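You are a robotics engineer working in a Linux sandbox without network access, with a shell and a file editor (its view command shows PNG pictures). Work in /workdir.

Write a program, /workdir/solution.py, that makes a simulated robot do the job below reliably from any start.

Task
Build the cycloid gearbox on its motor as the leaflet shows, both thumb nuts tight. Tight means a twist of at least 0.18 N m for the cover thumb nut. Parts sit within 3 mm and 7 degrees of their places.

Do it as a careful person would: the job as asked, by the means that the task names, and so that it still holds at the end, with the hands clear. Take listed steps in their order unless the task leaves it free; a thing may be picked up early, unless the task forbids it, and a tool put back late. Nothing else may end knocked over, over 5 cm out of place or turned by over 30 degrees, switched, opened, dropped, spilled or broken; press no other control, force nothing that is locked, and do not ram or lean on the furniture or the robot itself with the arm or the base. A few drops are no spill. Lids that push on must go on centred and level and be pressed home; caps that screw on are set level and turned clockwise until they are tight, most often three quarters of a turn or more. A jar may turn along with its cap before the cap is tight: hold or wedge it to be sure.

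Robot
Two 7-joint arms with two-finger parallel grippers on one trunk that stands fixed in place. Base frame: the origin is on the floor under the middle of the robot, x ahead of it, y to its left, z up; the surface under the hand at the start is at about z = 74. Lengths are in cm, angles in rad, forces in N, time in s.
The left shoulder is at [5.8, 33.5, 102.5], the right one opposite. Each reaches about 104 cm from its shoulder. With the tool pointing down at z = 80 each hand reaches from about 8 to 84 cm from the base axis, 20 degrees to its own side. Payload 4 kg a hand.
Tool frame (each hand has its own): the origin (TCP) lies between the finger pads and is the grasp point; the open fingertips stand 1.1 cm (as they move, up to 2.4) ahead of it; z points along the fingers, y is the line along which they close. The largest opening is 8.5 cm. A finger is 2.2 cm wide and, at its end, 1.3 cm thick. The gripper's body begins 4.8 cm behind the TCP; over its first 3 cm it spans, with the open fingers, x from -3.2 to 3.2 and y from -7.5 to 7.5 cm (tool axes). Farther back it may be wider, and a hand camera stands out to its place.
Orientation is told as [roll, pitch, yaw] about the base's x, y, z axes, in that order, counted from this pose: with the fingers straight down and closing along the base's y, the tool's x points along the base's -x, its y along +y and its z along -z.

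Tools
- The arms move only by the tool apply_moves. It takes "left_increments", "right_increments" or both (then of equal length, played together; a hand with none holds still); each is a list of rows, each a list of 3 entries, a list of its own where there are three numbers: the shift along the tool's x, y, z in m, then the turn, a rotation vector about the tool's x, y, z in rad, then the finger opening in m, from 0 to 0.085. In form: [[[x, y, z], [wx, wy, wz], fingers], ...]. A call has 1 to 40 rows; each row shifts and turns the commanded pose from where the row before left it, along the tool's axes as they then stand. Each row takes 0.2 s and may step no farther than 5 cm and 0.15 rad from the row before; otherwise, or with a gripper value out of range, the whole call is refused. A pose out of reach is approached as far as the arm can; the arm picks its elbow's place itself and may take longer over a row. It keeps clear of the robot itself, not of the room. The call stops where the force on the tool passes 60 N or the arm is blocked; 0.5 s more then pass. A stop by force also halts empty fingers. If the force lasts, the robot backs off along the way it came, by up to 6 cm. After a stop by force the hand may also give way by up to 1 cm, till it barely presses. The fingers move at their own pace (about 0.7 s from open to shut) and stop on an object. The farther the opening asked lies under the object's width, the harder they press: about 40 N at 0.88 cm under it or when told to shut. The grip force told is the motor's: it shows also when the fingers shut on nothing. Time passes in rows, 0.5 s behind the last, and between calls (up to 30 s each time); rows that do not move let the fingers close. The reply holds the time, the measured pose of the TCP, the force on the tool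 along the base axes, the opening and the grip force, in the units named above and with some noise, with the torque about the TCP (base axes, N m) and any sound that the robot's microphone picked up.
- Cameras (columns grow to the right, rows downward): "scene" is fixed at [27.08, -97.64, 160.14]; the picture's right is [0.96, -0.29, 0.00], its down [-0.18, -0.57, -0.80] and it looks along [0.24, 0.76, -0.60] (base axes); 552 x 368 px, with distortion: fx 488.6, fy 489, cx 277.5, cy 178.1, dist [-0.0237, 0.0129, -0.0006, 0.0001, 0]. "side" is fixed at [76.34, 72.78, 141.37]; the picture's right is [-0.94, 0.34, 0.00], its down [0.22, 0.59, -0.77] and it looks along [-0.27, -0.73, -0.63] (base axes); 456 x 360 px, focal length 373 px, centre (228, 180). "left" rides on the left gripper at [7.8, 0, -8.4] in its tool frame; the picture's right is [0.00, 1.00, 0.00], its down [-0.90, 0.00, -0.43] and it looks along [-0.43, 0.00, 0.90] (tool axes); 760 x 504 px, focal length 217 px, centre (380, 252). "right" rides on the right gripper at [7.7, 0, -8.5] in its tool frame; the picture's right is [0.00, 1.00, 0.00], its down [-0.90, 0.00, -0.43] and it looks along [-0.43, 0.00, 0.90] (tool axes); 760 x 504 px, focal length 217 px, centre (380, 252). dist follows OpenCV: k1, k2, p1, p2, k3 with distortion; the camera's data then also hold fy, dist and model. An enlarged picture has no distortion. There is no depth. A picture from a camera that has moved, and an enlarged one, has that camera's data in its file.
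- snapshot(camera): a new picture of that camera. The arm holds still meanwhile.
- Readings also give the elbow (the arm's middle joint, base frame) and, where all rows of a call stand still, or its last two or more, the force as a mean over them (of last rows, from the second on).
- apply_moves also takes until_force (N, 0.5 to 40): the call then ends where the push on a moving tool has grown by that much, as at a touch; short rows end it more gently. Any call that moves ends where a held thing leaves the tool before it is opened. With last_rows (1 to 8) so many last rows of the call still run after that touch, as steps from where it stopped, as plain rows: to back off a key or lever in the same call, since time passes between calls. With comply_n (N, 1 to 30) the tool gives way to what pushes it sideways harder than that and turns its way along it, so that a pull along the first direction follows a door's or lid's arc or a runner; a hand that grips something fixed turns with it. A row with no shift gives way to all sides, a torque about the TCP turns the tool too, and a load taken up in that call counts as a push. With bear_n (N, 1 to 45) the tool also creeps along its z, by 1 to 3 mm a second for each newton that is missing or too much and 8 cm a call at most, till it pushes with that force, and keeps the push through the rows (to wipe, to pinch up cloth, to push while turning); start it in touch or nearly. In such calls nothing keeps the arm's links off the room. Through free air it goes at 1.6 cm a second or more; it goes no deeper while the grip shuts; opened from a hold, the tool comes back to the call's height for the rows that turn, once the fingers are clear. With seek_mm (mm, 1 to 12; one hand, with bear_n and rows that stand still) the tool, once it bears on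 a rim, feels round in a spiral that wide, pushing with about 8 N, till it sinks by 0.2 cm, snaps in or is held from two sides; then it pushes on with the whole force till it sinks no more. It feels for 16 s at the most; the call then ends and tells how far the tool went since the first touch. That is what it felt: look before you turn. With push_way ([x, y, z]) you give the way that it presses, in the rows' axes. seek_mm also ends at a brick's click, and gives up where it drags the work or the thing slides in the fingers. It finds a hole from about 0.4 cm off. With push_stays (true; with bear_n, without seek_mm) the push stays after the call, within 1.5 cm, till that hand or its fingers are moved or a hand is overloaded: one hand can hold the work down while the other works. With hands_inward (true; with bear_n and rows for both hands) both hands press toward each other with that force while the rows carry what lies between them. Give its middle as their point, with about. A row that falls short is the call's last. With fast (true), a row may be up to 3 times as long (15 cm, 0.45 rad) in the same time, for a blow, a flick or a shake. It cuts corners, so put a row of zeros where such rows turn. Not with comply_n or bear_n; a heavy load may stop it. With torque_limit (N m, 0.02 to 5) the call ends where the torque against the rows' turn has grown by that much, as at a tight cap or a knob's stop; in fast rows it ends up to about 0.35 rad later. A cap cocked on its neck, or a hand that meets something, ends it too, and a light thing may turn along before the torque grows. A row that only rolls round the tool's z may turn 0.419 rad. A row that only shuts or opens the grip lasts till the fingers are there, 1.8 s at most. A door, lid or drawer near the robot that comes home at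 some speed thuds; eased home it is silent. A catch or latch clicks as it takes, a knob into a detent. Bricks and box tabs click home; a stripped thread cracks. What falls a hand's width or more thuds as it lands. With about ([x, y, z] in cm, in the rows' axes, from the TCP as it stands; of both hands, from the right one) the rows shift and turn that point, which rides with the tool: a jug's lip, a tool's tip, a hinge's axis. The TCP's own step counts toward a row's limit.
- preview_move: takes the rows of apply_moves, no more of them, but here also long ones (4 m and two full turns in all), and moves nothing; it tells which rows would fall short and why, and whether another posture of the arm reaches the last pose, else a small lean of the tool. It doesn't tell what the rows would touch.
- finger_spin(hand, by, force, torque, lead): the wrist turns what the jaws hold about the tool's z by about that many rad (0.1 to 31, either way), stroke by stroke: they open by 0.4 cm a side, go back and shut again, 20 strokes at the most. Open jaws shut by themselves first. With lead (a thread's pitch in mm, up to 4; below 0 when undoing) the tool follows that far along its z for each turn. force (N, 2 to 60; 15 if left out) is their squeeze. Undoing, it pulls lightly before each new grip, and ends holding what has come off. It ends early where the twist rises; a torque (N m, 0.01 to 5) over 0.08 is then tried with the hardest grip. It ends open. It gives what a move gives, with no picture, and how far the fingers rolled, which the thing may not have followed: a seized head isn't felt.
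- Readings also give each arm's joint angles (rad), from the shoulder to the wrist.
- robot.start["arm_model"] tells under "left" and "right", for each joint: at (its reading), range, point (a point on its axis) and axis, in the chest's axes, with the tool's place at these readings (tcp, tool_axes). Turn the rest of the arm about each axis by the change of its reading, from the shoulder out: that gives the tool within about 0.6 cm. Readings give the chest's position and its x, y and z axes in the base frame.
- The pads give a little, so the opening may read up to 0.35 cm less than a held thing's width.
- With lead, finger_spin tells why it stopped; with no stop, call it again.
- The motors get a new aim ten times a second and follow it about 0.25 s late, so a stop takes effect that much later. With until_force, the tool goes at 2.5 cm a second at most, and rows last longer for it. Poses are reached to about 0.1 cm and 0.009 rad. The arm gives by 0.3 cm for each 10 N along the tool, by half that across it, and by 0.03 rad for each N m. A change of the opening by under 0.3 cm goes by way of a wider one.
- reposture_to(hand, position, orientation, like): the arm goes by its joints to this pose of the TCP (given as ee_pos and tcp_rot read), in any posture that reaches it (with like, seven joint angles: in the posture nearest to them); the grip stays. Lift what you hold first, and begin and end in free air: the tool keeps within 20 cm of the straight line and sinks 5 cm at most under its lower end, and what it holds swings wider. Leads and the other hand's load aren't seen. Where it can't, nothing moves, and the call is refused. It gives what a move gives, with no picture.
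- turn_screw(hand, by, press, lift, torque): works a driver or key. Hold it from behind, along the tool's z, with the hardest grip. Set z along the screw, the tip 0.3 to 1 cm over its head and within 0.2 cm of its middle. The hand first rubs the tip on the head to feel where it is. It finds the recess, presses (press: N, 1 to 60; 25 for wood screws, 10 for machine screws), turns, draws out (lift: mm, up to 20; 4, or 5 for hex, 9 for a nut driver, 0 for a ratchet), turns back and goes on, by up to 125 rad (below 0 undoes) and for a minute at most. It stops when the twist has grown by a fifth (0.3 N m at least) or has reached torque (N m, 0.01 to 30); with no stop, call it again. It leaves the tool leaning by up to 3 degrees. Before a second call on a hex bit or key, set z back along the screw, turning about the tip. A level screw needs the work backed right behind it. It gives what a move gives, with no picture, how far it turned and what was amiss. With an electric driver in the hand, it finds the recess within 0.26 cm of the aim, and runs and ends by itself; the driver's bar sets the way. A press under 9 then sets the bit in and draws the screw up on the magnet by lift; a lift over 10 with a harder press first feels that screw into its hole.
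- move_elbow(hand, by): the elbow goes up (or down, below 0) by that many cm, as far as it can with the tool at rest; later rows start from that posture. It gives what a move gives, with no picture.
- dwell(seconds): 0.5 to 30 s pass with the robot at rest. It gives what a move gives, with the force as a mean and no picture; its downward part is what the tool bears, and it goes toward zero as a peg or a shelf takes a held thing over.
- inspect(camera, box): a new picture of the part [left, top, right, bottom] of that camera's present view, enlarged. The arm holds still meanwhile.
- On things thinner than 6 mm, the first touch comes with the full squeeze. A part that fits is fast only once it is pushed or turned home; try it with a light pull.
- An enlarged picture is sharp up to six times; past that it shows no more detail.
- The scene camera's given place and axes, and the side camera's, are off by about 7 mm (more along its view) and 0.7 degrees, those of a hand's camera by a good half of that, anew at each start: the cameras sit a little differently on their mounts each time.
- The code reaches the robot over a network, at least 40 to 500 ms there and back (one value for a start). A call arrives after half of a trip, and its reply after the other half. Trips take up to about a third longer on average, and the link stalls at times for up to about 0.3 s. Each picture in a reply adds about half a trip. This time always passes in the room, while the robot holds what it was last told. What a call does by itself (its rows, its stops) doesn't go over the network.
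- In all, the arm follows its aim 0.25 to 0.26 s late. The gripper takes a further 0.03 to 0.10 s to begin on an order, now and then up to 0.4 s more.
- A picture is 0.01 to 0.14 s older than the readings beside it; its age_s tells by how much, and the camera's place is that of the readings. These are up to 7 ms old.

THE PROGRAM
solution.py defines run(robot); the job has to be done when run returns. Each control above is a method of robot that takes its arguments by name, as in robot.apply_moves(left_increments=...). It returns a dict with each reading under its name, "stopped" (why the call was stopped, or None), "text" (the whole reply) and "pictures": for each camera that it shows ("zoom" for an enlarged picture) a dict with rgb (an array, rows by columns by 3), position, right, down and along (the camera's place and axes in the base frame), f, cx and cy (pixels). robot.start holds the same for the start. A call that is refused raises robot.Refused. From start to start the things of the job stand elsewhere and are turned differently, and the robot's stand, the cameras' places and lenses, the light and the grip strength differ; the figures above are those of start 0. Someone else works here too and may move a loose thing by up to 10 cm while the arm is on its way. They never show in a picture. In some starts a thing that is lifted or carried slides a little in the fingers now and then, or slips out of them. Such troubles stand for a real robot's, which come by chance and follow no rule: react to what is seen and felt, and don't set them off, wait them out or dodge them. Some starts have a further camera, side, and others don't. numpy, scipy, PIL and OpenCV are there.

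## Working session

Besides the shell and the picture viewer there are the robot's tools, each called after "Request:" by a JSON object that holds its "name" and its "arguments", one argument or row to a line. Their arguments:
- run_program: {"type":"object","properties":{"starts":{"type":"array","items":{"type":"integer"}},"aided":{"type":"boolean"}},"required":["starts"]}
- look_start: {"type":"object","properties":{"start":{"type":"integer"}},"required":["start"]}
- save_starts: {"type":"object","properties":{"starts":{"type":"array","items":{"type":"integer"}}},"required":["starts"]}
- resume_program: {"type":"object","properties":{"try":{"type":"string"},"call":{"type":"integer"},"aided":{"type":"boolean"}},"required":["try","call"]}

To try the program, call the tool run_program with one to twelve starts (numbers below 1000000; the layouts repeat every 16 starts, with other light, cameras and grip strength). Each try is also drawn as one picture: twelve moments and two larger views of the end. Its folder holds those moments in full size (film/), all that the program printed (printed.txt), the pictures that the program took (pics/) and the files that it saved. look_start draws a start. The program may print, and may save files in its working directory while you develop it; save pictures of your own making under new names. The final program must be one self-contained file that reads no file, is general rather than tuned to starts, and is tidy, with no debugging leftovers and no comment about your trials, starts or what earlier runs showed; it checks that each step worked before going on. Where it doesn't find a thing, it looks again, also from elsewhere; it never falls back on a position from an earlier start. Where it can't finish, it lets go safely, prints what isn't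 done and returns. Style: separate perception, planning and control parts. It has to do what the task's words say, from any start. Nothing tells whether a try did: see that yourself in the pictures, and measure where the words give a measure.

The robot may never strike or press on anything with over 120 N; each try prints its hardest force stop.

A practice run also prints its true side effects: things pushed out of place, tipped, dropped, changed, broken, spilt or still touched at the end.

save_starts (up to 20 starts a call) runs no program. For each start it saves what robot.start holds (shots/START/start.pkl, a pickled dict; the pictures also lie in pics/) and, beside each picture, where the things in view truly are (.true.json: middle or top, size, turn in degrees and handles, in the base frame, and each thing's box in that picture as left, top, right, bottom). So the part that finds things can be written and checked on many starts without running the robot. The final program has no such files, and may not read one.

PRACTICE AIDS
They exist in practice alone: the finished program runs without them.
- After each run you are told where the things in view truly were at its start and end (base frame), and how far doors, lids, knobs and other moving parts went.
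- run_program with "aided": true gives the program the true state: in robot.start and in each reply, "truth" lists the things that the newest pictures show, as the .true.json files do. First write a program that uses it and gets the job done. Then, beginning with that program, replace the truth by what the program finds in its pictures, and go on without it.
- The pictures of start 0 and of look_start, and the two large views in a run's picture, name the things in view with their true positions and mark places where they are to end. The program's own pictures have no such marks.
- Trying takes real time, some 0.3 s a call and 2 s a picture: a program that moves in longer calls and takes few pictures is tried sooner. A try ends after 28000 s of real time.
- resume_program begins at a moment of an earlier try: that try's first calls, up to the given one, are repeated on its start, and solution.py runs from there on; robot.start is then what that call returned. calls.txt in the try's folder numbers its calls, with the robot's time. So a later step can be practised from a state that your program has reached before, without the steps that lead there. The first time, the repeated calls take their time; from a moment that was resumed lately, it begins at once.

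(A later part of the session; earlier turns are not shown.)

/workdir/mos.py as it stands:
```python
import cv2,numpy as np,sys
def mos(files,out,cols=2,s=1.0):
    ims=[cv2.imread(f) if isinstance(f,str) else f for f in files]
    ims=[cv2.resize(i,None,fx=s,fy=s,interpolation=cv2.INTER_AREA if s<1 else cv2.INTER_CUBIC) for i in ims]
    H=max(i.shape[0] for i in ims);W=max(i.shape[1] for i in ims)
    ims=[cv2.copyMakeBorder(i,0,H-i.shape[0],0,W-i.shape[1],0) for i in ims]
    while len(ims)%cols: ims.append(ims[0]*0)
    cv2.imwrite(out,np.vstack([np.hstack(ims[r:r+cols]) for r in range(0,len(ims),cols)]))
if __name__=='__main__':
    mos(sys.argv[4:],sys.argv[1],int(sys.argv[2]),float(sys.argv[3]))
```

```bash
cd /workdir; cat src/f_plan.py src/g_control.py
```

```text
@functools.lru_cache(64)
def gripper_points(opening):
    """Points on the faces of the gripper that can meet something below it, in the tool's frame."""
    half, tip = opening / 2, finger_tip(opening)
    boxes = [(-1.1, 1.1, half, half + 0.7, tip, 0.6, 0.25), (-1.1, 1.1, half, half + 1.3, tip - 0.6, 3.1, 0.3),
             (-2.0, 2.0, half, half + 3.2, tip - 3.7, 2.0, 0.8), (-1.5, 1.5, 3.0, 7.6, -3.3, 5.7, 0.8),
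             (-3.2, 3.2, 0.0, 4.0, -4.8, 5.0, 1.4), (-5.7, -3.0, 0.0, 2.5, -8.3, 3.7, 1.4),
             (4.0, 9.9, 0.0, 2.0, -8.0, 3.5, 1.4), (-4.7, 7.6, 0.0, 4.7, -14.0, 8.0, 3.0)]
    points = []
    for x0, x1, y0, y1, front, depth, spacing in boxes:
        xs, ys = (np.linspace(a, b, int(np.ceil((b - a) / spacing)) + 1) for a, b in ((x0, x1), (y0, y1)))
        points += [(x, y, front) for x in xs for y in ys if spacing > 0.5 or x in (x0, x1) or y in (y0, y1)]
        points += [(x, y, front - depth * part) for x in (x0, x1) for y in (y0, y1) for part in (0.5, 1)]
    return np.vstack([points, np.array(points) * [1, -1, 1]])


def body_points(kind):
    return np.vstack([ring(radius, 16) + [x, 0, z] for x, radius, low, high in kind.body for z in (low, high)])


class Room:
    """The things that a hand must keep clear of, as upright blocks with rounded corners."""

    def __init__(self, bench, without=None):
        self.bench, blocks = bench, []
        things = [thing for thing in bench.loose if thing is not without]
        things += [Thing(thing.kind, bench.housing @ thing.frame) for thing in bench.fitted if thing is not without]
        if bench.housing is not None:
            things.append(Thing(HOUSING, bench.housing))
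            blocks.append((*bench.housing[:2, 3], yaw_of(bench.housing), 8.6, 6.1, 0, bench.table + 1.2))
        if bench.rack is not None:
            blocks.append((*bench.rack[:2, 3], yaw_of(bench.rack), 8.6, 4.6, 0, bench.table + 1.7))
        for thing in things:
            for x, radius, low, high in thing.kind.body:
                ends = carry(thing.frame, [[x, 0, low], [x, 0, high]])
                run = (ends[1] - ends[0])[:2] / 2
                top = ends[:, 2].max() + radius * np.sin(lean_of(thing.frame))
                blocks.append((*ends[:, :2].mean(0), np.arctan2(run[1], run[0]), norm(run), 0, radius, top))
        self.blocks = np.reshape(blocks, (-1, 7))

    def gaps(self, points):
        """How far each point is from the nearest block."""
        low, high = points.reshape(-1, 3).min(0), points.reshape(-1, 3).max(0)
        gaps = np.full(points.shape[:-1], 8.0)
        for x, y, yaw, length, width, radius, top in self.blocks:
            if norm(np.maximum(np.maximum(low[:2] - [x, y], [x, y] - high[:2]), 0)) < length + width + radius + 8:
                local = np.abs((points[..., :2] - [x, y]) @ turn(yaw * UP)[:2, :2]) - [length, width]
                beside = norm(np.maximum(local, 0)) + np.minimum(local.max(-1), 0) - radius
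                above = points[..., 2] - top
                gaps = np.minimum(gaps, np.where((beside > 0) & (above > 0), np.hypot(beside, above),
                                                 np.maximum(beside, above)))
        return gaps

    def clearance(self, tools, points):
        """The least gap that `points` of the tool's frame keep, for each of `tools`."""
        world = np.array([carry(tool, points) for tool in tools])
        cells = (world[..., 1::-1] - Bench.GRID[0, 0, ::-1]) / Bench.CELL
        clutter = sample(self.bench.clutter, cells)
        over = np.where(clutter > 0.5, (world[..., 2] - self.bench.table - clutter) / CLUTTER_SLOPE, 8.0)
        return np.minimum(self.gaps(world), over).min(1)


def route(hand, room, goal, points):
    """Way points to `goal`: up, across and down, no higher than it takes to clear everything."""
    def lifted(tool, level):
        rise = level - carry(tool, points)[:, 2].min()
        return hand.reach.drawn_in(raised(tool, rise)) if rise > 0.01 else tool

    def keeps(start, end, gap):
        yaw = hand.reach.middle_yaw(start) + hand.reach.roll(start)
        return room.clearance([start] + hand.reach.between(start, end, yaw, 1.5)[0], points).min() > gap

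    leaving, arriving = np.minimum(room.clearance([hand.aim, goal], points), 0.5) - 0.15
    for level in room.bench.table + np.array([2.5, 4.5, 7.5, 10.5, 12.5, 14.5, 17.0, 22.0]):
        up, over = lifted(hand.aim, level), lifted(goal, level)
        if keeps(up, over, 1.2) and keeps(hand.aim, up, leaving) and keeps(over, goal, arriving):
            return [up, up] * (up is not hand.aim) + [over, over] * (over is not goal) + [goal]
    return None


def grasp_pose(thing, yaw, tilt):
    """The tool's pose on a standing thing; `tilt` swings the fingers about the line of their closing."""
    kind = thing.kind
    tool = tool_pose((0, 0, 0), yaw, tilt_toward(heading(yaw), tilt))
    toward_low_corner = -0.5 * np.clip(tilt / 0.3, -1, 1)
    on_axis = np.array([-toward_low_corner, 0, finger_tip(kind.width)])
    height = kind.tip + (1.1 - abs(toward_low_corner)) * abs(np.sin(tilt))
    point = thing.frame[:3, 3] + height * UP
    if kind in (ORANGE_DISC, BLUE_DISC):
        lobe = np.cos(7 * (yaw + np.pi / 2 - yaw_of(thing.frame))) * (1 if kind is ORANGE_DISC else -1)
        point = point + 0.15 * lobe * heading(yaw + np.pi / 2)
    return shifted(tool, point - carry(tool, on_axis))


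def grasp_yaws(thing):
    """A disc is taken between a lobe and the valley opposite; everything else is round where it is held."""
    if thing.kind in (ORANGE_DISC, BLUE_DISC):
        return yaw_of(thing.frame) + np.pi / 2 + np.arange(14) * TAU / 14
    return np.arange(36) * TAU / 36


def open_for(kind):
    return kind.width + 1.2


def release_for(kind):
    return kind.width + 0.5


def merits(hand, room, tools, opening, least, rise):
    """How good each of `tools` is to come down to from `rise` above; minus infinity where it can't be done."""
    result = np.full(len(tools), -np.inf)
    usable = [k for k, tool in enumerate(tools) if hand.reach.allows(tool) and hand.reach.allows(raised(tool, rise))]
    if usable:
        gaps = room.clearance([tools[k] for k in usable], gripper_points(opening))
        rolls = np.abs([hand.reach.roll(tools[k]) for k in usable])
        result[usable] = np.where(gaps > least, np.sqrt(np.clip(gaps, 0, 1.5)) - 0.02 * rolls ** 2, -np.inf)
    return result


TILTS = np.arange(7) * 0.1
Step = collections.namedtuple("Step", "kind seat lead_in drop", defaults=[0.0])
Plan = collections.namedtuple("Plan", "merit hand grasp spot")
STEPS = [Step(YELLOW_CAM, upright((ECCENTRICITY, 0, 0)), 3.0),
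         Step(ORANGE_DISC, upright((ECCENTRICITY, 0, 0.15), np.pi), 1.05),
         Step(GREEN_CAM, upright((-ECCENTRICITY, 0, 1.2)), 1.8),
         Step(BLUE_DISC, upright((-ECCENTRICITY, 0, 1.35), np.pi), 1.05),
         *[Step(ROLLER, upright(seat), 3.35) for seat in ring(ROLLER_RING, 8) - UP],
         Step(FLANGE, upright((0, 0, 0.4), np.pi), 1.95),
         Step(BEARING, upright((0, 0, 3.5)), 2.7, 0.45),
         Step(COVER, upright((0, 0, POST_TOP)), 1.6),
         *[Step(NUT, upright((x, 0, POST_TOP + 0.7)), 0.9) for x in (POST_OFFSET, -POST_OFFSET)]]


def seats(step, housing):
    """All poses that the step's part may end in."""
    period = step.kind.period or TAU / 48
    return [housing @ step.seat @ upright((0, 0, 0), yaw) for yaw in np.arange(0, TAU - 1e-6, period)]


def best_seat(hand, room, step, hold):
    """The merit and the pose of the seat that suits `hold`, the tool's pose in the part's frame."""
    options = seats(step, room.bench.housing)
    values = merits(hand, room, [seat @ hold for seat in options], release_for(step.kind), 0.0, step.lead_in + 3)
    return values.max(), options[values.argmax()]


def grasps(thing, tilt):
    return [grasp_pose(thing, yaw, sign * tilt) for sign in ((1, -1) if tilt else (1,)) for yaw in grasp_yaws(thing)]


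def seating_tilt(hand, room, step):
    """The least tilt of the fingers with which the hand can put the step's part in."""
    seated = Thing(step.kind, room.bench.housing @ step.seat)
    for tilt in TILTS[:1 if step.kind is NUT else 4]:
        if np.isfinite(merits(hand, room, grasps(seated, tilt), release_for(step.kind), 0.0, step.lead_in + 3).max()):
            return tilt
    return np.inf


def direct_plans(hand, room, thing, step, tilt):
    """Ways to take `thing` and to put it in with the same grip."""
    tools, plans, seatings = grasps(thing, tilt), [], {}
    for number, merit in enumerate(merits(hand, room, tools, open_for(thing.kind), 0.15, 4.0)):
        if np.isfinite(merit):
            alike = number if thing.kind.period else number // len(grasp_yaws(thing))
            if alike not in seatings:
                seatings[alike] = best_seat(hand, room, step, inverse(thing.frame) @ tools[number])[0]
            plans.append(Plan(merit + seatings[alike] - 1.5 * tilt, hand, tools[number], None))
    return [plan for plan in plans if np.isfinite(plan.merit)]


def free_spots(room, kind, fitters, origin):
    """Places on the bare wood where one of `fitters` can take a part from straight above; best first."""
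    bench = room.bench
    spots = np.dstack([Bench.GRID, np.full(bench.margin.shape, bench.table)])[::3, ::3].reshape(-1, 3)
    space = np.minimum(bench.margin[::3, ::3].ravel() - 1.0, 12)
    span = np.min([norm((spots - hand.reach.shoulder)[:, :2]) for hand in fitters], 0)
    keep = (space > kind.radius + 2) & (span < ARM_SPAN - 4)
    if not keep.any():
        return []
    spots, space = spots[keep], space[keep]
    gaps = np.min([room.gaps(spots + offset) for offset in ring(kind.radius, 12)], 0)
    merit = np.minimum(np.minimum(gaps, space - kind.radius), 4.0) - 0.05 * norm(spots - origin)
    return [spots[k] for k in np.argsort(-merit) if gaps[k] > 1.5]


def best_spot(hand, room, kind, hold, spots):
    """The first of `spots` where the hand can set down a part that it has by `hold`, as a pose."""
    for spot in spots:
        if norm((spot - hand.reach.shoulder)[:2]) < ARM_SPAN + WRIST_TO_TCP * norm(hold[:2, 2]):
            frames = [upright(spot, yaw) for yaw in np.arange(24) * TAU / 24]
            values = merits(hand, room, [frame @ hold for frame in frames], open_for(kind), 0.8, 4.0)
            if np.isfinite(values.max()):
                return frames[values.argmax()]
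    return None


def relay_plans(hand, room, thing, spots):
    """Ways to bring `thing` to one of `spots`, with the fingers tilted no more than it takes."""
    plans = []
    for tilt in TILTS:
        tools = grasps(thing, tilt)
        values = merits(hand, room, tools, open_for(thing.kind), 0.15, 4.0)
        if np.isfinite(values.max()):
            tool = tools[values.argmax()]
            spot = best_spot(hand, room, thing.kind, inverse(thing.frame) @ tool, spots)
            if spot is not None:
                plans.append(Plan(values.max() - 1.5 * tilt, hand, tool, spot))
        if len(plans) > 1:
            break
    return plans


def make_plan(hands, bench, thing, step, near=None):
    """The best way to get `thing` in, or else nearer; one that the hand `near` is ready for is preferred."""
    def worth(plan):
        if plan.hand is not near:
            return plan.merit - 0.5 * (near is not None)
        return plan.merit - 0.5 * min(norm(turn_vector(plan.grasp[:3, :3] @ near.aim[:3, :3].T)), 0.5)

    room = Room(bench, thing)
    needs = {hand: seating_tilt(hand, room, step) for hand in hands}
    most = TILTS[3] if thing.kind is ROLLER else min(*needs.values(), TILTS[3])
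    fitters = [hand for hand in hands if needs[hand] <= most]
    plans = []
    for tilt in TILTS[TILTS <= most]:
        plans = plans or [plan for hand in fitters if needs[hand] <= tilt
                          for plan in direct_plans(hand, room, thing, step, tilt)]
    if fitters and not plans:
        spots = free_spots(room, thing.kind, fitters, thing.frame[:3, 3])
        plans = [plan for hand in hands for plan in relay_plans(hand, room, thing, spots)]
    return max(plans, key=worth, default=None)


class HoleFinder:
    """Works out where a hole lies from the places and heights at which a part has stopped on its rim.

    Places are offsets from the seat; `vague` is the level direction in which the first aim is least sure."""

    GRID = np.dstack(np.meshgrid(*2 * [np.arange(-0.45, 0.451, 0.01)]))

    def __init__(self, middle, vague):
        self.places = self.GRID + middle[:2]
        along, across = np.moveaxis(self.GRID @ turn(np.arctan2(vague[1], vague[0]) * UP)[:2, :2], -1, 0)
        self.prior = (1 + (along / 0.1) ** 2 + (across / 0.07) ** 2) ** -2.0
        self.stops = []

    def next_aim(self):
        belief = self.prior.copy()
        lowest = min((stop[2] for stop in self.stops), default=0)
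        stepped = any(stop[2] > lowest + 0.09 for stop in self.stops)
        for stop in self.stops:
            away = norm(self.places - stop[:2])
            on_top = stop[2] > lowest + 0.09
            belief *= 1 - 0.8 * np.exp(-(away / (0.1 if on_top else 0.045)) ** 4)
            if stepped and not on_top:
                belief *= 0.15 + np.exp(-(away / 0.17) ** 4)
        belief = cv2.GaussianBlur(belief, (0, 0), 3.0)
        return np.append(self.places[np.unravel_index(belief.argmax(), belief.shape)], 0.0)


def ordered_steps(hands, bench):
    """The leaflet's steps, with the rollers that are hardest to reach from the rack's side first."""
    shoulder = min((hand.reach.shoulder for hand in hands), key=lambda point: norm(point - bench.rack[:3, 3]))
    rollers = iter(sorted((step for step in STEPS if step.kind is ROLLER),
                          key=lambda step: -norm((bench.housing @ step.seat)[:3, 3] - shoulder)))
    return [next(rollers) if step.kind is ROLLER else step for step in STEPS]


# ======================================================================================
# Control: one hand's moves, grip and camera
# ======================================================================================

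class Trouble(Exception):
    """A step did not work; the job decides whether to try it again."""


class Hand:
    def __init__(self, robot, side):
        self.robot, self.side = robot, side
        self.reach = Reach(side, robot.start)
        self.take_in(robot.start)
        self.aim = self.tool
        self.grip = min(self.opening, 8.5)
        lens = robot.start["pictures"][side]
        self.lens = {key: lens[key] for key in ("f", "cx", "cy")}
        self.size = np.array(lens["rgb"].shape[1::-1])
        self.camera_on_tool = inverse(self.tool) @ stated_camera(lens)
        self.mount = np.zeros(6)
        self.housing = None
        self.held = self.hold = None

    def take_in(self, reply):
        self.reply = reply
        rotation = Rotation.from_euler("xyz", reply[self.side + "_tcp_rot"]).as_matrix()
        self.tool = pose(reply[self.side + "_ee_pos"], rotation @ FINGERS_DOWN)
        self.force = np.array(reply[self.side + "_contact_force"], float)
        self.opening = reply[self.side + "_opening"]
        self.last_joint = reply[self.side + "_joint angles"][6]
        return reply

    def call(self, control, **arguments):
        """Uses a control that moves the hand by itself."""
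        reply = self.take_in(getattr(self.robot, control)(**arguments))
        self.aim = self.tool
        return reply

    def play(self, poses, grip=None, **options):
        """Sends the hand through `poses`, a row each; gives why it stopped, or None."""
        self.grip = self.grip if grip is None else float(np.clip(grip, 0, 8.5))
        for first in range(0, len(poses), 40):
            rows = []
            for target in poses[first:first + 40]:
                step = inverse(self.aim) @ target
                rows.append([(step[:3, 3] / 100).tolist(), turn_vector(step[:3, :3]).tolist(), self.grip / 100])
                self.aim = target
            reply = self.take_in(self.robot.apply_moves(**{self.side + "_increments": rows}, **options))
            if reply["stopped"] or "bear_n" in options:
                self.aim = self.tool
            if reply["stopped"] and 'as much as was asked' not in reply["stopped"]: log('STOP', reply["stopped"], self.opening, self.tool[:3, 3])  # DBG
            if 'sound' in reply['text'] or 'heard' in reply['text']: log('SOUND', reply['text'][-200:])  # DBG
            if reply["stopped"]:
                return reply["stopped"]
        return None

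    def path(self, targets, pace, turn_pace=0.14):
        """Rows to each of `targets` in turn."""
        by_joint = self.reach.middle_yaw(self.aim) - self.reach.sign * self.last_joint
        poses, yaw = [], by_joint + wrap(tool_angles(self.aim)[0] - by_joint)
        for start, end in zip([self.aim, *targets], targets):
            leg, yaw = self.reach.between(start, end, yaw, pace, turn_pace)
            poses += leg
        return poses

    def error(self, target):
        return norm(target[:3, 3] - self.tool[:3, 3]), norm(turn_vector(target[:3, :3] @ self.tool[:3, :3].T))

    def move(self, *targets, grip=None, pace=4.5):
        """Moves through free air."""
        stop = self.play(self.path(targets, pace), grip)
        if stop:
            raise Trouble(f"the {self.side} hand was stopped: {stop}")
        shift, angle = self.error(targets[-1])
        if shift > 0.4 or angle > 0.012:
            self.take_in(self.robot.dwell(seconds=0.5))
            self.aim = self.tool
            self.play(self.path(targets[-1:], pace))
            shift, angle = self.error(targets[-1])
            if shift > 0.8 or angle > 0.05:
                self.aim = self.tool
                raise Trouble(f"the {self.side} hand fell {shift:.1f} cm and {angle:.2f} rad short")

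    def trim(self, target, within=0.04, tries=6):
        """Corrects the last fraction of a millimetre sideways; the joints move in small steps."""
        for attempt in range(tries):
            miss = target[:3, 3] - self.tool[:3, 3]
            twist = turn_vector(target[:3, :3] @ self.tool[:3, :3].T)
            if norm(miss[:2]) < within * (1 + attempt / 6) and abs(miss[2]) < 0.1 and norm(twist) < 0.007:
                break
            self.play([pose(self.aim[:3, 3] + 0.7 * miss, turn(0.7 * twist) @ self.aim[:3, :3])])
            self.aim = target

    def lower(self, target, force, pace=0.5):
        """Moves gently until it is there or touches something; tells whether it touched."""
        return self.play(self.path([target], pace), until_force=force) is not None

    @property
    def part(self):
        """The pose of what it holds."""
        return self.tool @ inverse(self.hold)

    def tap(self, target, start, end):
        """Rises to `start` over `target`, and comes down gently to `end`; tells whether it touched."""
        above = raised(target, start)
        depths = np.cumsum(np.r_[5 * [0.12], 30 * [0.3]])
        rows = [raised(self.aim, above[2, 3] - self.aim[2, 3]), above, above]
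        rows += [raised(above, -depth) for depth in depths[depths < start - end]] + [raised(target, end)]
        touched = self.play(rows, until_force=3) is not None
        self.aim = shifted(target, (self.tool[:3, 3] - target[:3, 3]) * [0.4, 0.4, 1])
        return touched

    def press(self, force, seconds=0.6, **options):
        """Pushes straight down with `force`."""
        down = (-self.aim[2, :3]).tolist()
        return self.play([self.aim] * round(seconds / 0.2), bear_n=force, push_way=down, **options)

    def points(self, opening):
        """The gripper and what it holds, in the tool's frame."""
        load = [carry(inverse(self.hold), body_points(self.held.kind))] if self.held else []
        return np.vstack([gripper_points(round(opening, 1)), gripper_points(round(self.opening, 1))] + load)

    def set_grip(self, opening):
        self.play([self.aim], opening)

    def view_from(self, tool):
        """The camera's whole view, without a picture, with the hand at `tool`."""
        camera = tool @ self.camera_on_tool
        picture = dict(self.lens, rgb=np.empty((*self.size[::-1], 0)), position=camera[:3, 3],
                       right=camera[:3, 0], down=camera[:3, 1], along=camera[:3, 2])
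        return View(picture, self.mount, tool)

    def picture(self, middle, zoom):
        half = self.size / (2 * zoom)
        middle = np.clip(middle, half, self.size - half)
        box = [float(edge) for edge in (*(middle - half), *(middle + half))]
        picture = self.robot.inspect(camera=self.side, box=box)["pictures"]["zoom"]
        return View(picture, self.mount, stated_camera(picture) @ inverse(self.camera_on_tool))

    def look(self, points):
        """An enlarged picture that just holds `points`."""
        pixels = self.view_from(self.tool).project(np.reshape(points, (-1, 3)))
        low, high = pixels.min(0), pixels.max(0)
        zoom = np.clip(np.min(self.size / np.maximum(high - low, 1)), 1, 6)
        return self.picture((low + high) / 2, zoom)
```

```bash
cd /workdir; cat src/h_job.py; cat dev.py; cat lg.sh; cat show.py; cat ed.py
```

```text
# ======================================================================================
# The job
# ======================================================================================

ELBOW_UP = [-0.5, 0.05, -0.3, 1.7, 0.0, 1.4, 0.3]
SURVEY = {"right": [(58, -34), (80, -34), (80, 0), (58, 0)], "left": [(58, 34), (80, 34)]}
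CALIBRATION = [(0.0, 0.0, (3, 0, 18)), (1.2, 0.35, (0, 5, 12)), (2.3, 0.0, (0, 0, 10)), (1.8, -0.3, (8, -6, 15)),
               (0.0, 0.0, (0, 0, 10)), (-1.2, -0.35, (0, -5, 12)), (-1.8, 0.3, (8, 6, 19)), (-2.3, 0.0, (0, 0, 10))]
HOVER = 4.0


def rest_pose(hand):
    return tool_pose((36, 42 * hand.reach.sign, TABLE_HEIGHT + 34), np.pi)


class Job:
    def __init__(self, robot):
        self.hands = [Hand(robot, side) for side in SIDES]
        self.bench = Bench()
        self.active = None

    def go(self, hand, goal, grip=None):
        """Takes a hand to `goal` over everything on the bench, once the other hand is out of the way."""
        if self.active not in (hand, None):
            self.go(self.active, rest_pose(self.active))
        self.active = hand
        self.adopt(hand)
        points = hand.points(hand.opening if grip is None else grip)
        way = route(hand, Room(self.bench, hand.held), goal, points)
        if way is None:
            raise Trouble(f"no free way for the {hand.side} hand")
        hand.move(*way, grip=grip)

    def adopt(self, hand):
        """Each arm has the housing a little elsewhere in its own readings."""
        if hand.housing is not None:
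            self.bench.housing, self.bench.table = hand.housing, hand.housing[2, 3] - PLATE_HEIGHT

    def wide_view(self, hand, place):
        point = np.array([*place[:2], self.bench.table])
        tool = next(hand.reach.vantages(point, (5, 0, 33)), None)
        if tool is None:
            raise Trouble("no view of that place")
        self.go(hand, tool, 8.5)
        return hand.picture((380, 140), 1.8)

    def survey(self):
        return self.bench.take_in([self.wide_view(hand, place) for hand in self.hands for place in SURVEY[hand.side]])

    def begin(self):
        for hand in self.hands:
            hand.call("reposture_to", hand=hand.side, position=rest_pose(hand)[:3, 3].tolist(),
                      orientation=[0.0, 0.0, np.pi], like=ELBOW_UP)
        self.survey()
        log('missing', self.bench.missing(), self.bench.housing[:3, 3])  # DBG
        if self.bench.housing[1, 0] > 0:
            self.bench.housing = self.bench.housing @ upright((0, 0, 0), np.pi)
        for hand in self.hands[::-1]:
            self.calibrate(hand)

    def calibrate(self, hand):
        """Finds how the hand's camera sits on its mount, and the housing as this arm reads it."""
        middle, views = self.bench.housing[:3, 3], []
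        for roll, lean, spot in CALIBRATION:
            sideways = lean * heading(hand.reach.bearing(middle))
            tool = next(hand.reach.vantages(middle, spot, (roll,), sideways), None)
            if tool is not None:
                self.go(hand, tool, 8.5)
                views.append(hand.look(middle + ring(5.0, 12)))
        mount, housing, miss = calibrate(views, housing_shape(), self.bench.housing)
        log('calib', hand.side, len(views), mount, housing[:3, 3], yaw_of(housing), miss)  # DBG
        if miss > 1.5:
            raise Trouble(f"the {hand.side} camera could not be calibrated")
        hand.mount, hand.housing = mount, housing
        self.adopt(hand)

    def examine(self, hand, thing):
        """Measures a standing thing from close by."""
        kind, place = thing.kind, thing.frame[:3, 3].copy()
        place[2] = self.bench.table + (RACK_FLOOR if kind is ROLLER else 0)
        view = hand.look(place + np.vstack([ring(kind.radius + 1.3, 12) + z * UP for z in (0, kind.height)]))
        score, frame = fit_standing(view, kind, upright(place), 1.5, hand.opening)
        log('examine', view.n, kind.name, f'{score:.2f}', frame[:3, 3], np.degrees(yaw_of(frame)).round(1))  # DBG
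        if score < 0.45:
            raise Trouble(f"the {kind.name} is not where it was")
        thing.frame = frame

    def take(self, thing, step):
        """Picks a thing up; gives the plan that it followed."""
        kind, near = thing.kind, None
        for _ in range(5):
            plan = make_plan(self.hands, self.bench, thing, step, near)
            if plan is None:
                raise Trouble(f"no way to take the {kind.name}")
            hand, hover = plan.hand, raised(plan.grasp, HOVER)
            log('plan', hand.side, plan.grasp[:3, 3], tool_angles(plan.grasp), None if plan.spot is None else plan.spot[:2, 3])  # DBG
            shift, angle = hand.error(hover)
            if near is hand and shift < 1.5 and angle < 0.3:
                break
            self.go(hand, hover, open_for(kind))
            self.examine(hand, thing)
            near = hand
        else:
            raise Trouble(f"the {kind.name} keeps changing its place")
        hand.move(hover, pace=1.0)
        if hand.lower(plan.grasp, 6):
            raise Trouble(f"the fingers met something at the {kind.name}")
        hand.trim(plan.grasp)
        hand.set_grip(max(0, kind.width - 1.3))
        log('grip', hand.opening, hand.reply[hand.side + '_grip_force'], hand.force, hand.tool[:3, 3] - plan.grasp[:3, 3])  # DBG
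        hand.held, hand.hold = thing, inverse(thing.frame) @ hand.tool
        hand.move(hover, pace=1.5)
        return plan

    def check_hold(self, hand):
        """Measures how the part sits in the fingers."""
        kind, frame = hand.held.kind, hand.tool @ inverse(hand.hold)
        view = hand.look(carry(frame, np.vstack([ring(kind.radius + 0.6, 12) + z * UP for z in (0, kind.height)])))
        score, found = fit_in_hand(view, kind, frame, hand.opening)
        d = lambda f: np.r_[hand.tool[:3, :3].T @ (f[:3, 3] - frame[:3, 3]), hand.tool[:3, :3].T @ turn_vector(f[:3, :3] @ frame[:3, :3].T)]  # DBG
        log('hold', view.n, f'{score:.2f}', d(found), hand.opening)  # DBG
        hand.hold = inverse(found) @ hand.tool

    def let_go(self, hand, opening):
        hand.set_grip(opening)
        hand.held = hand.hold = None

    def set_down(self, hand, spot):
        thing = hand.held
        self.go(hand, raised(spot @ hand.hold, 2.0))
        touched = hand.lower(raised(spot @ hand.hold, -0.3), 2, 0.3)
        thing.frame = hand.tool @ inverse(hand.hold)
        log('down', touched, thing.frame[:3, 3] - spot[:3, 3], hand.force)  # DBG
        self.let_go(hand, open_for(thing.kind))
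        hand.move(raised(hand.aim, HOVER), pace=1.5)

    def feed(self, hand, seat, level, middle):
        """Taps the part down, a little elsewhere each time, till it has gone in."""
        finder = HoleFinder(middle, hand.tool[:3, 0])
        for _ in range(40):
            aim = shifted(seat, finder.next_aim()) @ hand.hold
            touched = hand.tap(aim, level + 0.3, 0 if hand.held.kind is BEARING else -0.3)
            stop = hand.part[:3, 3] - seat[:3, 3]
            log('  tap', (aim @ inverse(hand.hold))[:2, 3] - seat[:2, 3], stop, touched, hand.force, turn_vector(hand.part[:3, :3] @ seat[:3, :3].T))  # DBG
            if stop[2] < 0.15:
                return
            if stop[2] < level - 0.4:
                finder, level = HoleFinder(stop, hand.tool[:3, 0]), stop[2]
            finder.stops.append(stop)
            level = max(stop[2] for stop in finder.stops)
        raise Trouble(f"the {hand.held.kind.name} does not go in")

    def measure_fitted(self, hand, things):
        """Measures where parts of the gearbox sit; gives how well each of them showed."""
        housing, scores = self.bench.housing, []
        view = hand.look([carry(housing @ thing.frame, body_points(thing.kind) * [1.3, 1.3, 1]) for thing in things[:1]])
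        for thing in things:
            screens = [(HOUSING.shape, housing)] + [(other.kind.shape, housing @ other.frame)
                                                    for other in self.bench.fitted if other is not thing]
            score, frame = fit_standing(view, thing.kind, housing @ thing.frame, 0.5, hand.opening, screens)
            thing.frame = inverse(housing) @ frame
            log('fitted', view.n, thing.kind.name, f'{score:.2f}', thing.frame[:3, 3], np.degrees(wrap(yaw_of(thing.frame) - np.pi * ('disc' in thing.kind.name or 'flange' in thing.kind.name), thing.kind.period or TAU)).round(1))  # DBG
            scores.append(score)
        return scores

    def line_up(self, hand, step):
        """Brings the part over its place; gives the pose of its seat."""
        for attempt in range(4):
            _, seat = best_seat(hand, Room(self.bench, hand.held), step, hand.hold)
            over = raised(seat, step.lead_in + 1.5) @ hand.hold
            shift, angle = hand.error(over)
            if attempt and shift < 0.6 and angle < 0.06:
                return seat
            if attempt:
                hand.move(over, pace=1.0)
            else:
                self.go(hand, over)
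            self.check_hold(hand)
        raise Trouble(f"the {step.kind.name} does not stay still in the fingers")

    def thread(self, hand, seat, level):
        """Sets a nut on its stud, till a light pull no longer lifts it, and turns it tight."""
        finder = HoleFinder(np.zeros(3), hand.tool[:3, 0])
        for _ in range(25):
            hand.tap(shifted(seat, finder.next_aim()) @ hand.hold, level + 0.35, 0.0)
            finder.stops.append(hand.part[:3, 3] - seat[:3, 3])
            level = max(stop[2] for stop in finder.stops)
            log('  tap', finder.stops[-1], hand.force)  # DBG
            if hand.lower(raised(hand.aim, 0.45), 4, 0.15):
                break
        else:
            raise Trouble("the thumb nut does not take the thread")
        grasp, hand.held = seat @ hand.hold, None
        for turns in range(6):
            reply = hand.call("finger_spin", hand=hand.side, by=2.5 * TAU, force=15, torque=0.3, lead=1.0)
            hand.grip = hand.opening
            log('  spin', hand.part[:3, 3] - seat[:3, 3], reply['stopped'], reply['text'].split('fingers rolled')[1][:24].split())  # DBG
            if reply["stopped"]:
                return
            over = seat[:3, 3] + max(0.0, finder.stops[-1][2] - 0.25 * (turns + 1)) * UP
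            hand.move(shifted(hand.aim, over + (grasp[2, 3] - seat[2, 3]) * UP - hand.aim[:3, 3]))
        raise Trouble("the thumb nut does not come tight")

    def put_in(self, hand, step):
        thing = hand.held
        seat = self.line_up(hand, step)
        middle = np.zeros(3)
        if thing.kind in (ORANGE_DISC, BLUE_DISC, BEARING):
            middle = (self.bench.housing @ self.bench.fitted[-1].frame)[:3, 3] - seat[:3, 3]
        hand.move(raised(shifted(seat, middle * [1, 1, 0]), step.lead_in + 0.5) @ hand.hold, pace=0.7)
        if thing.kind is NUT:
            self.thread(hand, seat, step.lead_in)
        else:
            self.feed(hand, seat, step.lead_in, middle)
            self.let_go(hand, release_for(thing.kind))
        self.bench.loose.remove(thing)
        thing.frame = raised(inverse(self.bench.housing) @ seat, -step.drop)
        self.bench.fitted.append(thing)
        hand.move(raised(hand.aim, HOVER), pace=1.5)
        self.measure_fitted(hand, [thing])

    def do(self, step):
        for _ in range(6):
            thing = min((thing for thing in self.bench.loose if thing.kind is step.kind),
                        key=lambda thing: distance(thing.frame, self.bench.housing @ step.seat))
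            try:
                plan = self.take(thing, step)
                if plan.spot is None:
                    return self.put_in(plan.hand, step)
                self.set_down(plan.hand, plan.spot)
            except Trouble as trouble:
                hand = self.active
                log('TROUBLE', trouble, hand.tool[:3, 3], hand.opening)  # DBG
                hand.picture(hand.size / 2, 1.0)  # DBG
                if hand.held and hand.opening > 0.6 * thing.kind.width:
                    raise
                place = (hand.tool if hand.held else thing.frame)[:3, 3]
                self.let_go(hand, open_for(thing.kind))
                hand.move(raised(hand.aim, HOVER))
                if thing not in self.bench.take_in([self.wide_view(hand, place)]):
                    raise
        raise Trouble(f"the {step.kind.name} could not be fitted")


import glob,pickle,json,sys
exec(''.join(open(f).read() for f in sorted(glob.glob('/workdir/src/[a-h]_*.py'))))
from mos import mos
np.set_printoptions(suppress=True,precision=3,linewidth=160)
def load(f): return pickle.load(open(f,'rb'))
def overlay(v,items,s=2,crop=True,pad=25,size=None):
    im=cv2.resize(v.rgb[:,:,::-1],None,fx=s,fy=s,interpolation=cv2.INTER_CUBIC);al=[]
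    for it in items:
        o=Outline(v,*it);al.append(o.pixels)
        for u in o.pixels: cv2.circle(im,(int(round((u[0]+.5)*s-.5)),int(round((u[1]+.5)*s-.5))),1,(255,0,255),-1)
    al=np.vstack(al)
    if crop and len(al):
        a=np.maximum((al.min(0)-pad)*s,0).astype(int);b=((al.max(0)+pad)*s).astype(int);im=im[a[1]:b[1],a[0]:b[0]]
    if size: k=size/max(im.shape[:2]);im=cv2.resize(im,None,fx=k,fy=k,interpolation=cv2.INTER_AREA)
    return im
def V(run,n):
    d=load(glob.glob(f'/workdir/runs/{run}{"" if "start" in run else "*"}/v{n:03d}.pkl')[0]);d['rgb']=cv2.imdecode(d['png'],cv2.IMREAD_UNCHANGED)
    v=View(d,d['mount'],d['tool']);v.d=d;return v
def truth(start):
    T={}
    for f in glob.glob(f'/workdir/shots/{start%16}/pics/*.true.json'):
        for t in json.load(open(f))['things']: T[(t['name'],tuple(t['centre']))]=t
    return list(T.values())
#!/bin/bash
sed 's/np.float64//g; s/array//g; s/  */ /g' runs/$1*/log.txt | cut -c1-260
from dev import *
r=sys.argv[1];ns=[int(x) for x in sys.argv[2:]]
ims=[]
for n in ns:
    im=V(r,n).rgb[:,:,::-1].copy();cv2.putText(im,str(n),(5,30),0,1,(0,0,255),2);ims.append(im)
mos(ims,'v/a.png',3 if len(ims)>4 else 2,.7 if len(ims)>4 else .9)
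def sub(f,a,b,n=1):
    f='/workdir/src/'+f if '/' not in f else f
    s=open(f).read();assert a in s,(f,a);open(f,'w').write(s.replace(a,b,n))
def between(f,a,b,new):
    f='/workdir/src/'+f if '/' not in f else f
    s=open(f).read();i=s.index(a);j=s.index(b,i+1) if b else len(s);open(f,'w').write(s[:i]+new+s[j:])
```

```bash
cd /workdir; ./lg.sh 020_start4 | head -150; nproc; ls runs
```

```text
[15] missing [] [ 63.26 -11.114 80.2 ]
[33] calib left 8 [ 0.101 -0.23 -0.291 -0.01 0.001 0.001] [ 63.367 -11.007 80.148] -1.5727617895726962 0.5711057199013905
[52] calib right 8 [ 0.169 0.175 0.133 0.003 -0.008 0.004] [ 63.275 -11.046 80.128] -1.5725492219541148 0.4547301990551822
[52] == step 0 133
[52] plan right [73. -4.454 76.821] ((-2.7925268031909276), ([ 0.034, -0.094, 0. ])) [57. 7.5]
[54] examine 23 yellow cam 0.75 [73.013 -4.556 73.928] 25.9
[54] plan right [72.946 -4.58 76.75 ] ((-2.7925268031909276), ([ 0.034, -0.094, 0. ])) [57. 7.5]
[63] grip 2.2 20.8 [-0.4 0.5 0.2] [-0.046 -0.03 0. ]
[66] down True [-0.06 -0.007 -0.111] [-0.9 0.6 -0.5]
[68] plan right [56.94 7.493 76.541] ((-1.396263401595464), ([ 0., -0., 0.])) None
[70] examine 24 yellow cam 0.74 [57.138 7.488 73.928] 31.9
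[70] plan right [57.138 7.488 76.652] ((-1.396263401595464), ([ 0., -0., 0.])) None
[74] grip 2.22 21.2 [ 0.4 0.2 -0.6] [ 0.032 -0.028 0.048]
[77] hold 25 0.76 [-0.123 0.137 0. -0. -0. 0.003] 2.22
[79] tap [0. 0.] [-0.084 0.052 2.85 ] True [-1. -0.8 1.1] [ 0.002 0.001 -0.002]
[80] tap [0. 0.] [0.098 0.027 2.96 ] True [-0.2 -0.3 0.2] [ 0.004 0.001 -0.002]
[81] tap [-0.02 0. ] [-0.082 -0.003 2.85 ] True [-0.2 -0.2 -0.2] [ 0.004 0.001 -0.002]
[82] tap [-0.01 0. ] [0.058 0.067 2.93 ] True [-0.2 -0.3 0.5] [ 0.004 0.001 -0.002]
[83] tap [-0.01 0. ] [-0.044 -0.008 2.85 ] True [0.2 0.4 0.4] [ 0.002 0.001 -0.002]
[84] tap [0. 0.01] [-0.054 0.012 2.83 ] True [-0.1 0.3 -0.2] [ 0.002 0.001 -0.002]
[85] tap [ 0. -0.03] [-0.049 0.024 2.82 ] True [-3. -0.2 1.2] [ 0.002 0.003 -0.002]
[86] tap [ 0. -0.03] [ 0.088 -0.103 2.93 ] True [-1.2 -0.3 0. ] [ 0.004 0.001 -0.002]
[87] tap [ 0. -0.03] [-0.044 0.002 2.84 ] True [ 1.3 -0.2 -0.9] [ 0.002 0.001 -0.002]
[88] tap [ 0. -0.03] [-0.022 -0.013 2.82 ] True [-0.1 -0.1 1.1] [ 0.004 0.001 -0.002]
[89] tap [-0.03 -0.06] [-0.002 -0.003 2.79 ] True [-0.4 0.6 0.9] [ 0.004 0.001 -0.002]
[90] tap [-0.04 -0.06] [ 0.008 -0.023 2.81 ] True [-0.8 0.2 0. ] [ 0.004 0.001 -0.002]
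[91] tap [-0.05 -0.06] [ 0.038 -0.133 2.92 ] True [-0.4 0.7 1.9] [ 0.004 0.001 -0.002]
[92] tap [-0.06 -0.06] [-0.072 -0.023 2.78 ] True [0. 0.4 0.7] [ 0.004 0.001 -0.002]
[93] tap [-0.03 0.07] [-0.108 0.05 1.95 ] True [-0.2 -0.3 -1. ] [ 0.001 -0. -0.002]
[94] tap [-0.158 0.07 ] [-0.118 0.05 1.96 ] True [ 0.7 -1.9 -0.2] [ 0.001 -0. -0.002]
[95] tap [-0.048 0.03 ] [-0.086 0.025 2.02 ] True [0.4 1.1 0.4] [ 0.003 -0.001 -0.002]
[96] tap [-0.168 0.08 ] [-0.091 0.053 1.9 ] True [ 2.4 -0.6 -1.6] [ 0.002 -0.003 -0.002]
[97] tap [-0.168 0.09 ] [-0.09 0.05 2.19] True [ 1.1 0.4 -0.6] [ 0.001 -0.004 -0.003]
[98] tap [-0.188 0.08 ] [-0.13 0.04 1.64] True [ 0.1 -0.1 -0.1] [ 0.001 -0.004 -0.003]
[99] tap [-0.18 0.06] [-0.12 0.03 1.35] True [ 1.9 0.1 -1.1] [ 0.001 -0.004 -0.003]
[100] tap [-0.2 0.07] [-0.11 0.05 1.47] True [ 1.1 0.8 -0.1] [ 0.001 -0.004 -0.003]
[101] tap [-0.22 0.07] [-0.12 0.04 1.79] True [ 0.5 -1.5 0.3] [ 0.001 -0.004 -0.003]
[102] tap [-0.23 0.07] [-0.149 0.008 -0.031] True [-0.9 -0.3 0. ] [ 0. -0.008 -0.004]
[105] fitted 26 yellow cam 0.67 [ 0.219 -0.091 -0. ] -1.5
[105] == step 1 256
[105] plan right [ 51.41 -14.891 76.187] ((-2.7177269781054565), ([ 0., -0., 0.])) None
[107] examine 27 orange disc 0.81 [ 51.345 -15.004 73.928] 10.7
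[107] plan right [ 51.285 -14.867 76.115] ((-2.7306484514033973), ([ 0., -0., 0.])) None
[110] grip 5.71 21.1 [-0.5 0.1 0.5] [0.035 0.027 0.015]
[113] hold 28 0.73 [ 0.032 -0.084 0. 0. 0. -0. ] 5.71
[115] tap [-0.091 -0.019] [-0.058 -0.01 0.97 ] True [ 0.1 -0.3 0.1] [ 0. -0.006 -0.002]
[116] tap [-0.111 -0.039] [-0.158 -0.06 1.05 ] True [-0.1 -0.1 -0.5] [ 0. -0.006 -0.002]
[117] tap [-0.111 -0.019] [-0.038 -0.06 0.97 ] True [ 0. -0.1 0.4] [ 0. -0.006 -0.002]
[118] tap [-0.111 -0.009] [-0.058 -0.02 0.97 ] True [-0.2 -0.2 -0.2] [ 0. -0.006 -0.002]
[119] tap [-0.121 -0.009] [ 0.002 -0.01 0.95 ] True [-0.6 -0.4 -0.8] [ 0. -0.006 -0.002]
[120] tap [-0.071 0.041] [-0.108 0.04 0.97 ] True [-1.1 -1.4 0.7] [ 0. -0.006 -0.002]
[121] tap [-0.041 0.041] [-0.018 0.04 0.99 ] True [-0.1 -0.1 0.5] [ 0. -0.006 -0.002]
[122] tap [-0.071 0.041] [-0.078 0.05 0.94 ] True [-0.8 0.8 0.1] [ 0. -0.006 -0.002]
[123] tap [-0.111 -0.029] [-0.108 0.03 0.94 ] True [ 0.7 -0.5 0.5] [ 0. -0.006 -0.002]
[124] tap [-0.101 -0.039] [-0.088 -0. 0.93 ] True [-1.2 0.3 0.5] [ 0. -0.006 -0.002]
[125] tap [-0.101 -0.049] [-0.068 -0.02 0.97 ] True [-1.1 0.3 0.8] [ 0. -0.006 -0.002]
[126] tap [-0.111 -0.049] [-0.118 -0.13 0.97 ] True [ 0.2 -0.2 0.7] [ 0. -0.006 -0.002]
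[127] tap [-0.111 -0.049] [-0.138 -0.1 0.97 ] True [-0.9 0.1 1. ] [ 0. -0.006 -0.002]
[128] tap [-0.111 -0.049] [-0.128 0.01 0.98 ] True [0. 0.6 0.6] [ 0. -0.006 -0.002]
[129] tap [-0.101 -0.059] [-0.068 -0.1 0.03 ] True [-0.1 -0.2 0.8] [ 0. -0.006 -0.002]
[132] fitted 29 orange disc 0.78 [ 0.313 -0.09 0.15 ] -0.0
[132] == step 2 346
[132] plan right [ 70.042 -22.723 76.723] ((-1.2217304763960304), ([ 0., -0., 0.])) None
[134] examine 30 green cam 0.75 [ 69.815 -22.849 73.928] -49.6
[134] plan right [ 69.815 -22.849 76.652] ((-1.2217304763960304), ([ 0., -0., 0.])) None
[139] grip 2.19 20.9 [-0.6 0.3 0.4] [ 0.015 -0.061 -0.052]
[142] hold 31 0.77 [-0.036 -0.113 -0. 0. -0. -0.002] 2.19
[144] tap [0. 0.] [0.052 0.012 1.66 ] True [-0.5 -1. 0.1] [-0.002 0.001 0.004]
[145] tap [-0.01 -0.01] [ 0.032 -0.028 1.62 ] True [-0.8 0.1 0. ] [-0.002 0.001 0.004]
[146] tap [-0.02 0.01] [-0.018 -0.028 0.03 ] True [0. 0.8 1.3] [-0.002 0.001 0.004]
[149] fitted 32 green cam 0.77 [-0.06 -0.031 1.2 ] 0.1
[149] == step 3 388
[149] plan left [60.933 18.54 76.187] ((2.5681273279345134), ([ 0., -0., 0.])) [54. 12.]
[154] examine 33 blue disc 0.83 [61.088 18.777 73.948] 5.0
[154] plan left [61.005 18.652 76.135] ((2.5554794444577125), ([ 0., -0., 0.])) [54. 12.]
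[158] grip 5.67 20.4 [0.2 0.1 0.5] [-0.005 -0.042 -0.035]
[161] down True [0.029 0.042 0.041] [ 0.9 -0.6 0.7]
[163] plan right [54.164 11.977 76.176] ((-2.019520079458638), ([ 0., -0., 0.])) None
[168] examine 34 blue disc 0.84 [53.894 11.862 73.928] 0.0
[168] plan right [54.029 11.797 76.115] ((-2.0191631051472054), ([ 0., -0., 0.])) None
[173] grip 5.68 20.9 [-0.1 0.5 0.5] [-0.029 0.013 -0.025]
[176] hold 35 0.78 [-0.054 -0.013 -0. 0. -0. -0. ] 5.68
[178] tap [-0.032 -0.139] [-0.048 -0.089 0.081] True [ 1.3 -1. 0.8] [0.002 0.003 0.001]
[181] fitted 36 blue disc 0.80 [-0.136 -0.047 1.35 ] 0.1
[181] == step 4 455
[181] plan right [ 56.389 -23.595 80.45 ] ((-2.2689280275926285), ([ 0., -0., 0.])) None
[183] examine 37 roller 0.77 [ 56.33 -23.681 74.528] 0.0
[183] plan right [ 56.33 -23.681 80.378] ((-2.2689280275926285), ([ 0., -0., 0.])) None
[187] grip 1.01 20.9 [ 0.5 -0.7 0.1] [0.04 0.021 0.002]
[190] hold 38 0.73 [ 0.054 0.041 -0. -0. -0.013 -0. ] 1.01
[192] tap [0. 0.] [0.059 0.03 0.021] True [-0.6 -0.2 0.6] [ 0.002 -0.003 -0.002]
[195] fitted 39 roller 0.73 [ 0.036 3.295 -1. ] 67.5
[195] == step 5 495
[195] plan right [ 51.39 -23.693 80.45 ] ((-2.2689280275926285), ([ 0., -0., 0.])) None
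[197] examine 40 roller 0.73 [ 51.355 -23.729 74.528] -0.0
[197] plan right [ 51.355 -23.729 80.378] ((-2.2689280275926285), ([ 0., -0., 0.])) None
[202] grip 1.0 20.9 [ 1.2 -0.4 0.1] [-0.025 0.009 -0.008]
[205] hold 41 0.71 [ 0.044 -0.089 -0. -0. 0.015 -0. ] 1.0
[207] hold 42 0.81 [-0.003 -0.004 0. -0. -0.004 0. ] 1.0
[209] tap [0. 0.] [-0.037 -0.016 0.01 ] True [0.8 0.2 0.3] [-0.005 0.001 0.002]
[212] fitted 43 roller 0.73 [-2.044 1.554 -1. ] 105.0
[212] == step 6 537
[212] plan right [ 56.471 -27.794 80.45 ] ((-2.2689280275926285), ([ 0., -0., 0.])) None
[214] examine 44 roller 0.72 [ 56.415 -27.828 74.528] -0.0
[214] plan right [ 56.415 -27.828 80.378] ((-2.2689280275926285), ([ 0., -0., 0.])) None
[219] grip 1.01 21.2 [ 0.3 -0.8 0.6] [0.025 0.098 0.022]
[222] hold 45 0.66 [-0.051 0.035 -0.001 0. 0.013 0. ] 1.01
[224] tap [0. 0.] [-0.052 -0.06 0.013] True [ 0. -0.4 1.6] [-0.002 0. 0. ]
[227] fitted 46 roller 0.72 [ 2.283 2.225 -1. ] 67.5
[227] == step 7 576
[227] plan right [ 51.472 -27.892 80.45 ] ((-2.2689280275926285), ([ 0., -0., 0.])) None
[229] examine 47 roller 0.72 [ 51.352 -27.935 74.528] -0.0
[229] plan right [ 51.352 -27.935 80.378] ((-2.2689280275926285), ([ 0., -0., 0.])) None
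[237] grip 0.99 20.9 [ 0.3 1.1 -0.5] [-0.012 0.065 0.022]
[240] hold 48 0.61 [-0.042 0.128 -0. 0. 0.019 0. ] 0.99
[242] hold 49 0.71 [ 0.158 -0.221 -0.004 -0. -0.002 -0. ] 0.99
[244] hold 50 0.60 [-0.15 0.161 0.003 -0. -0.005 -0. ] 0.99
[246] hold 51 0.76 [ 0.158 -0.155 -0.003 -0. -0.005 -0. ] 0.99
[246] TROUBLE the roller does not stay still in the fingers [63.25 -7.71 89.89] 0.99
[247] GAVE UP the roller does not stay still in the fingers
2
002_start0
003_start0
004_start0
005_start0
006_start0
007_start0
008_start0
009_start0
009_start13
009_start2
009_start3
009_start7
009_start9
010_start0
011_start1
011_start11
011_start13
011_start14
011_start15
011_start2
011_start3
011_start4
011_start5
011_start7
011_start8
011_start9
012_start0
013_start0
014_start0
015_start0
016_start0
017_start0
018_start0
019_start0
020_start1
020_start2
020_start3
020_start4
```

```bash
cd /workdir; python3 show.py 020_start1 43 44 45 52 55 59
```

```text
(no output)
```

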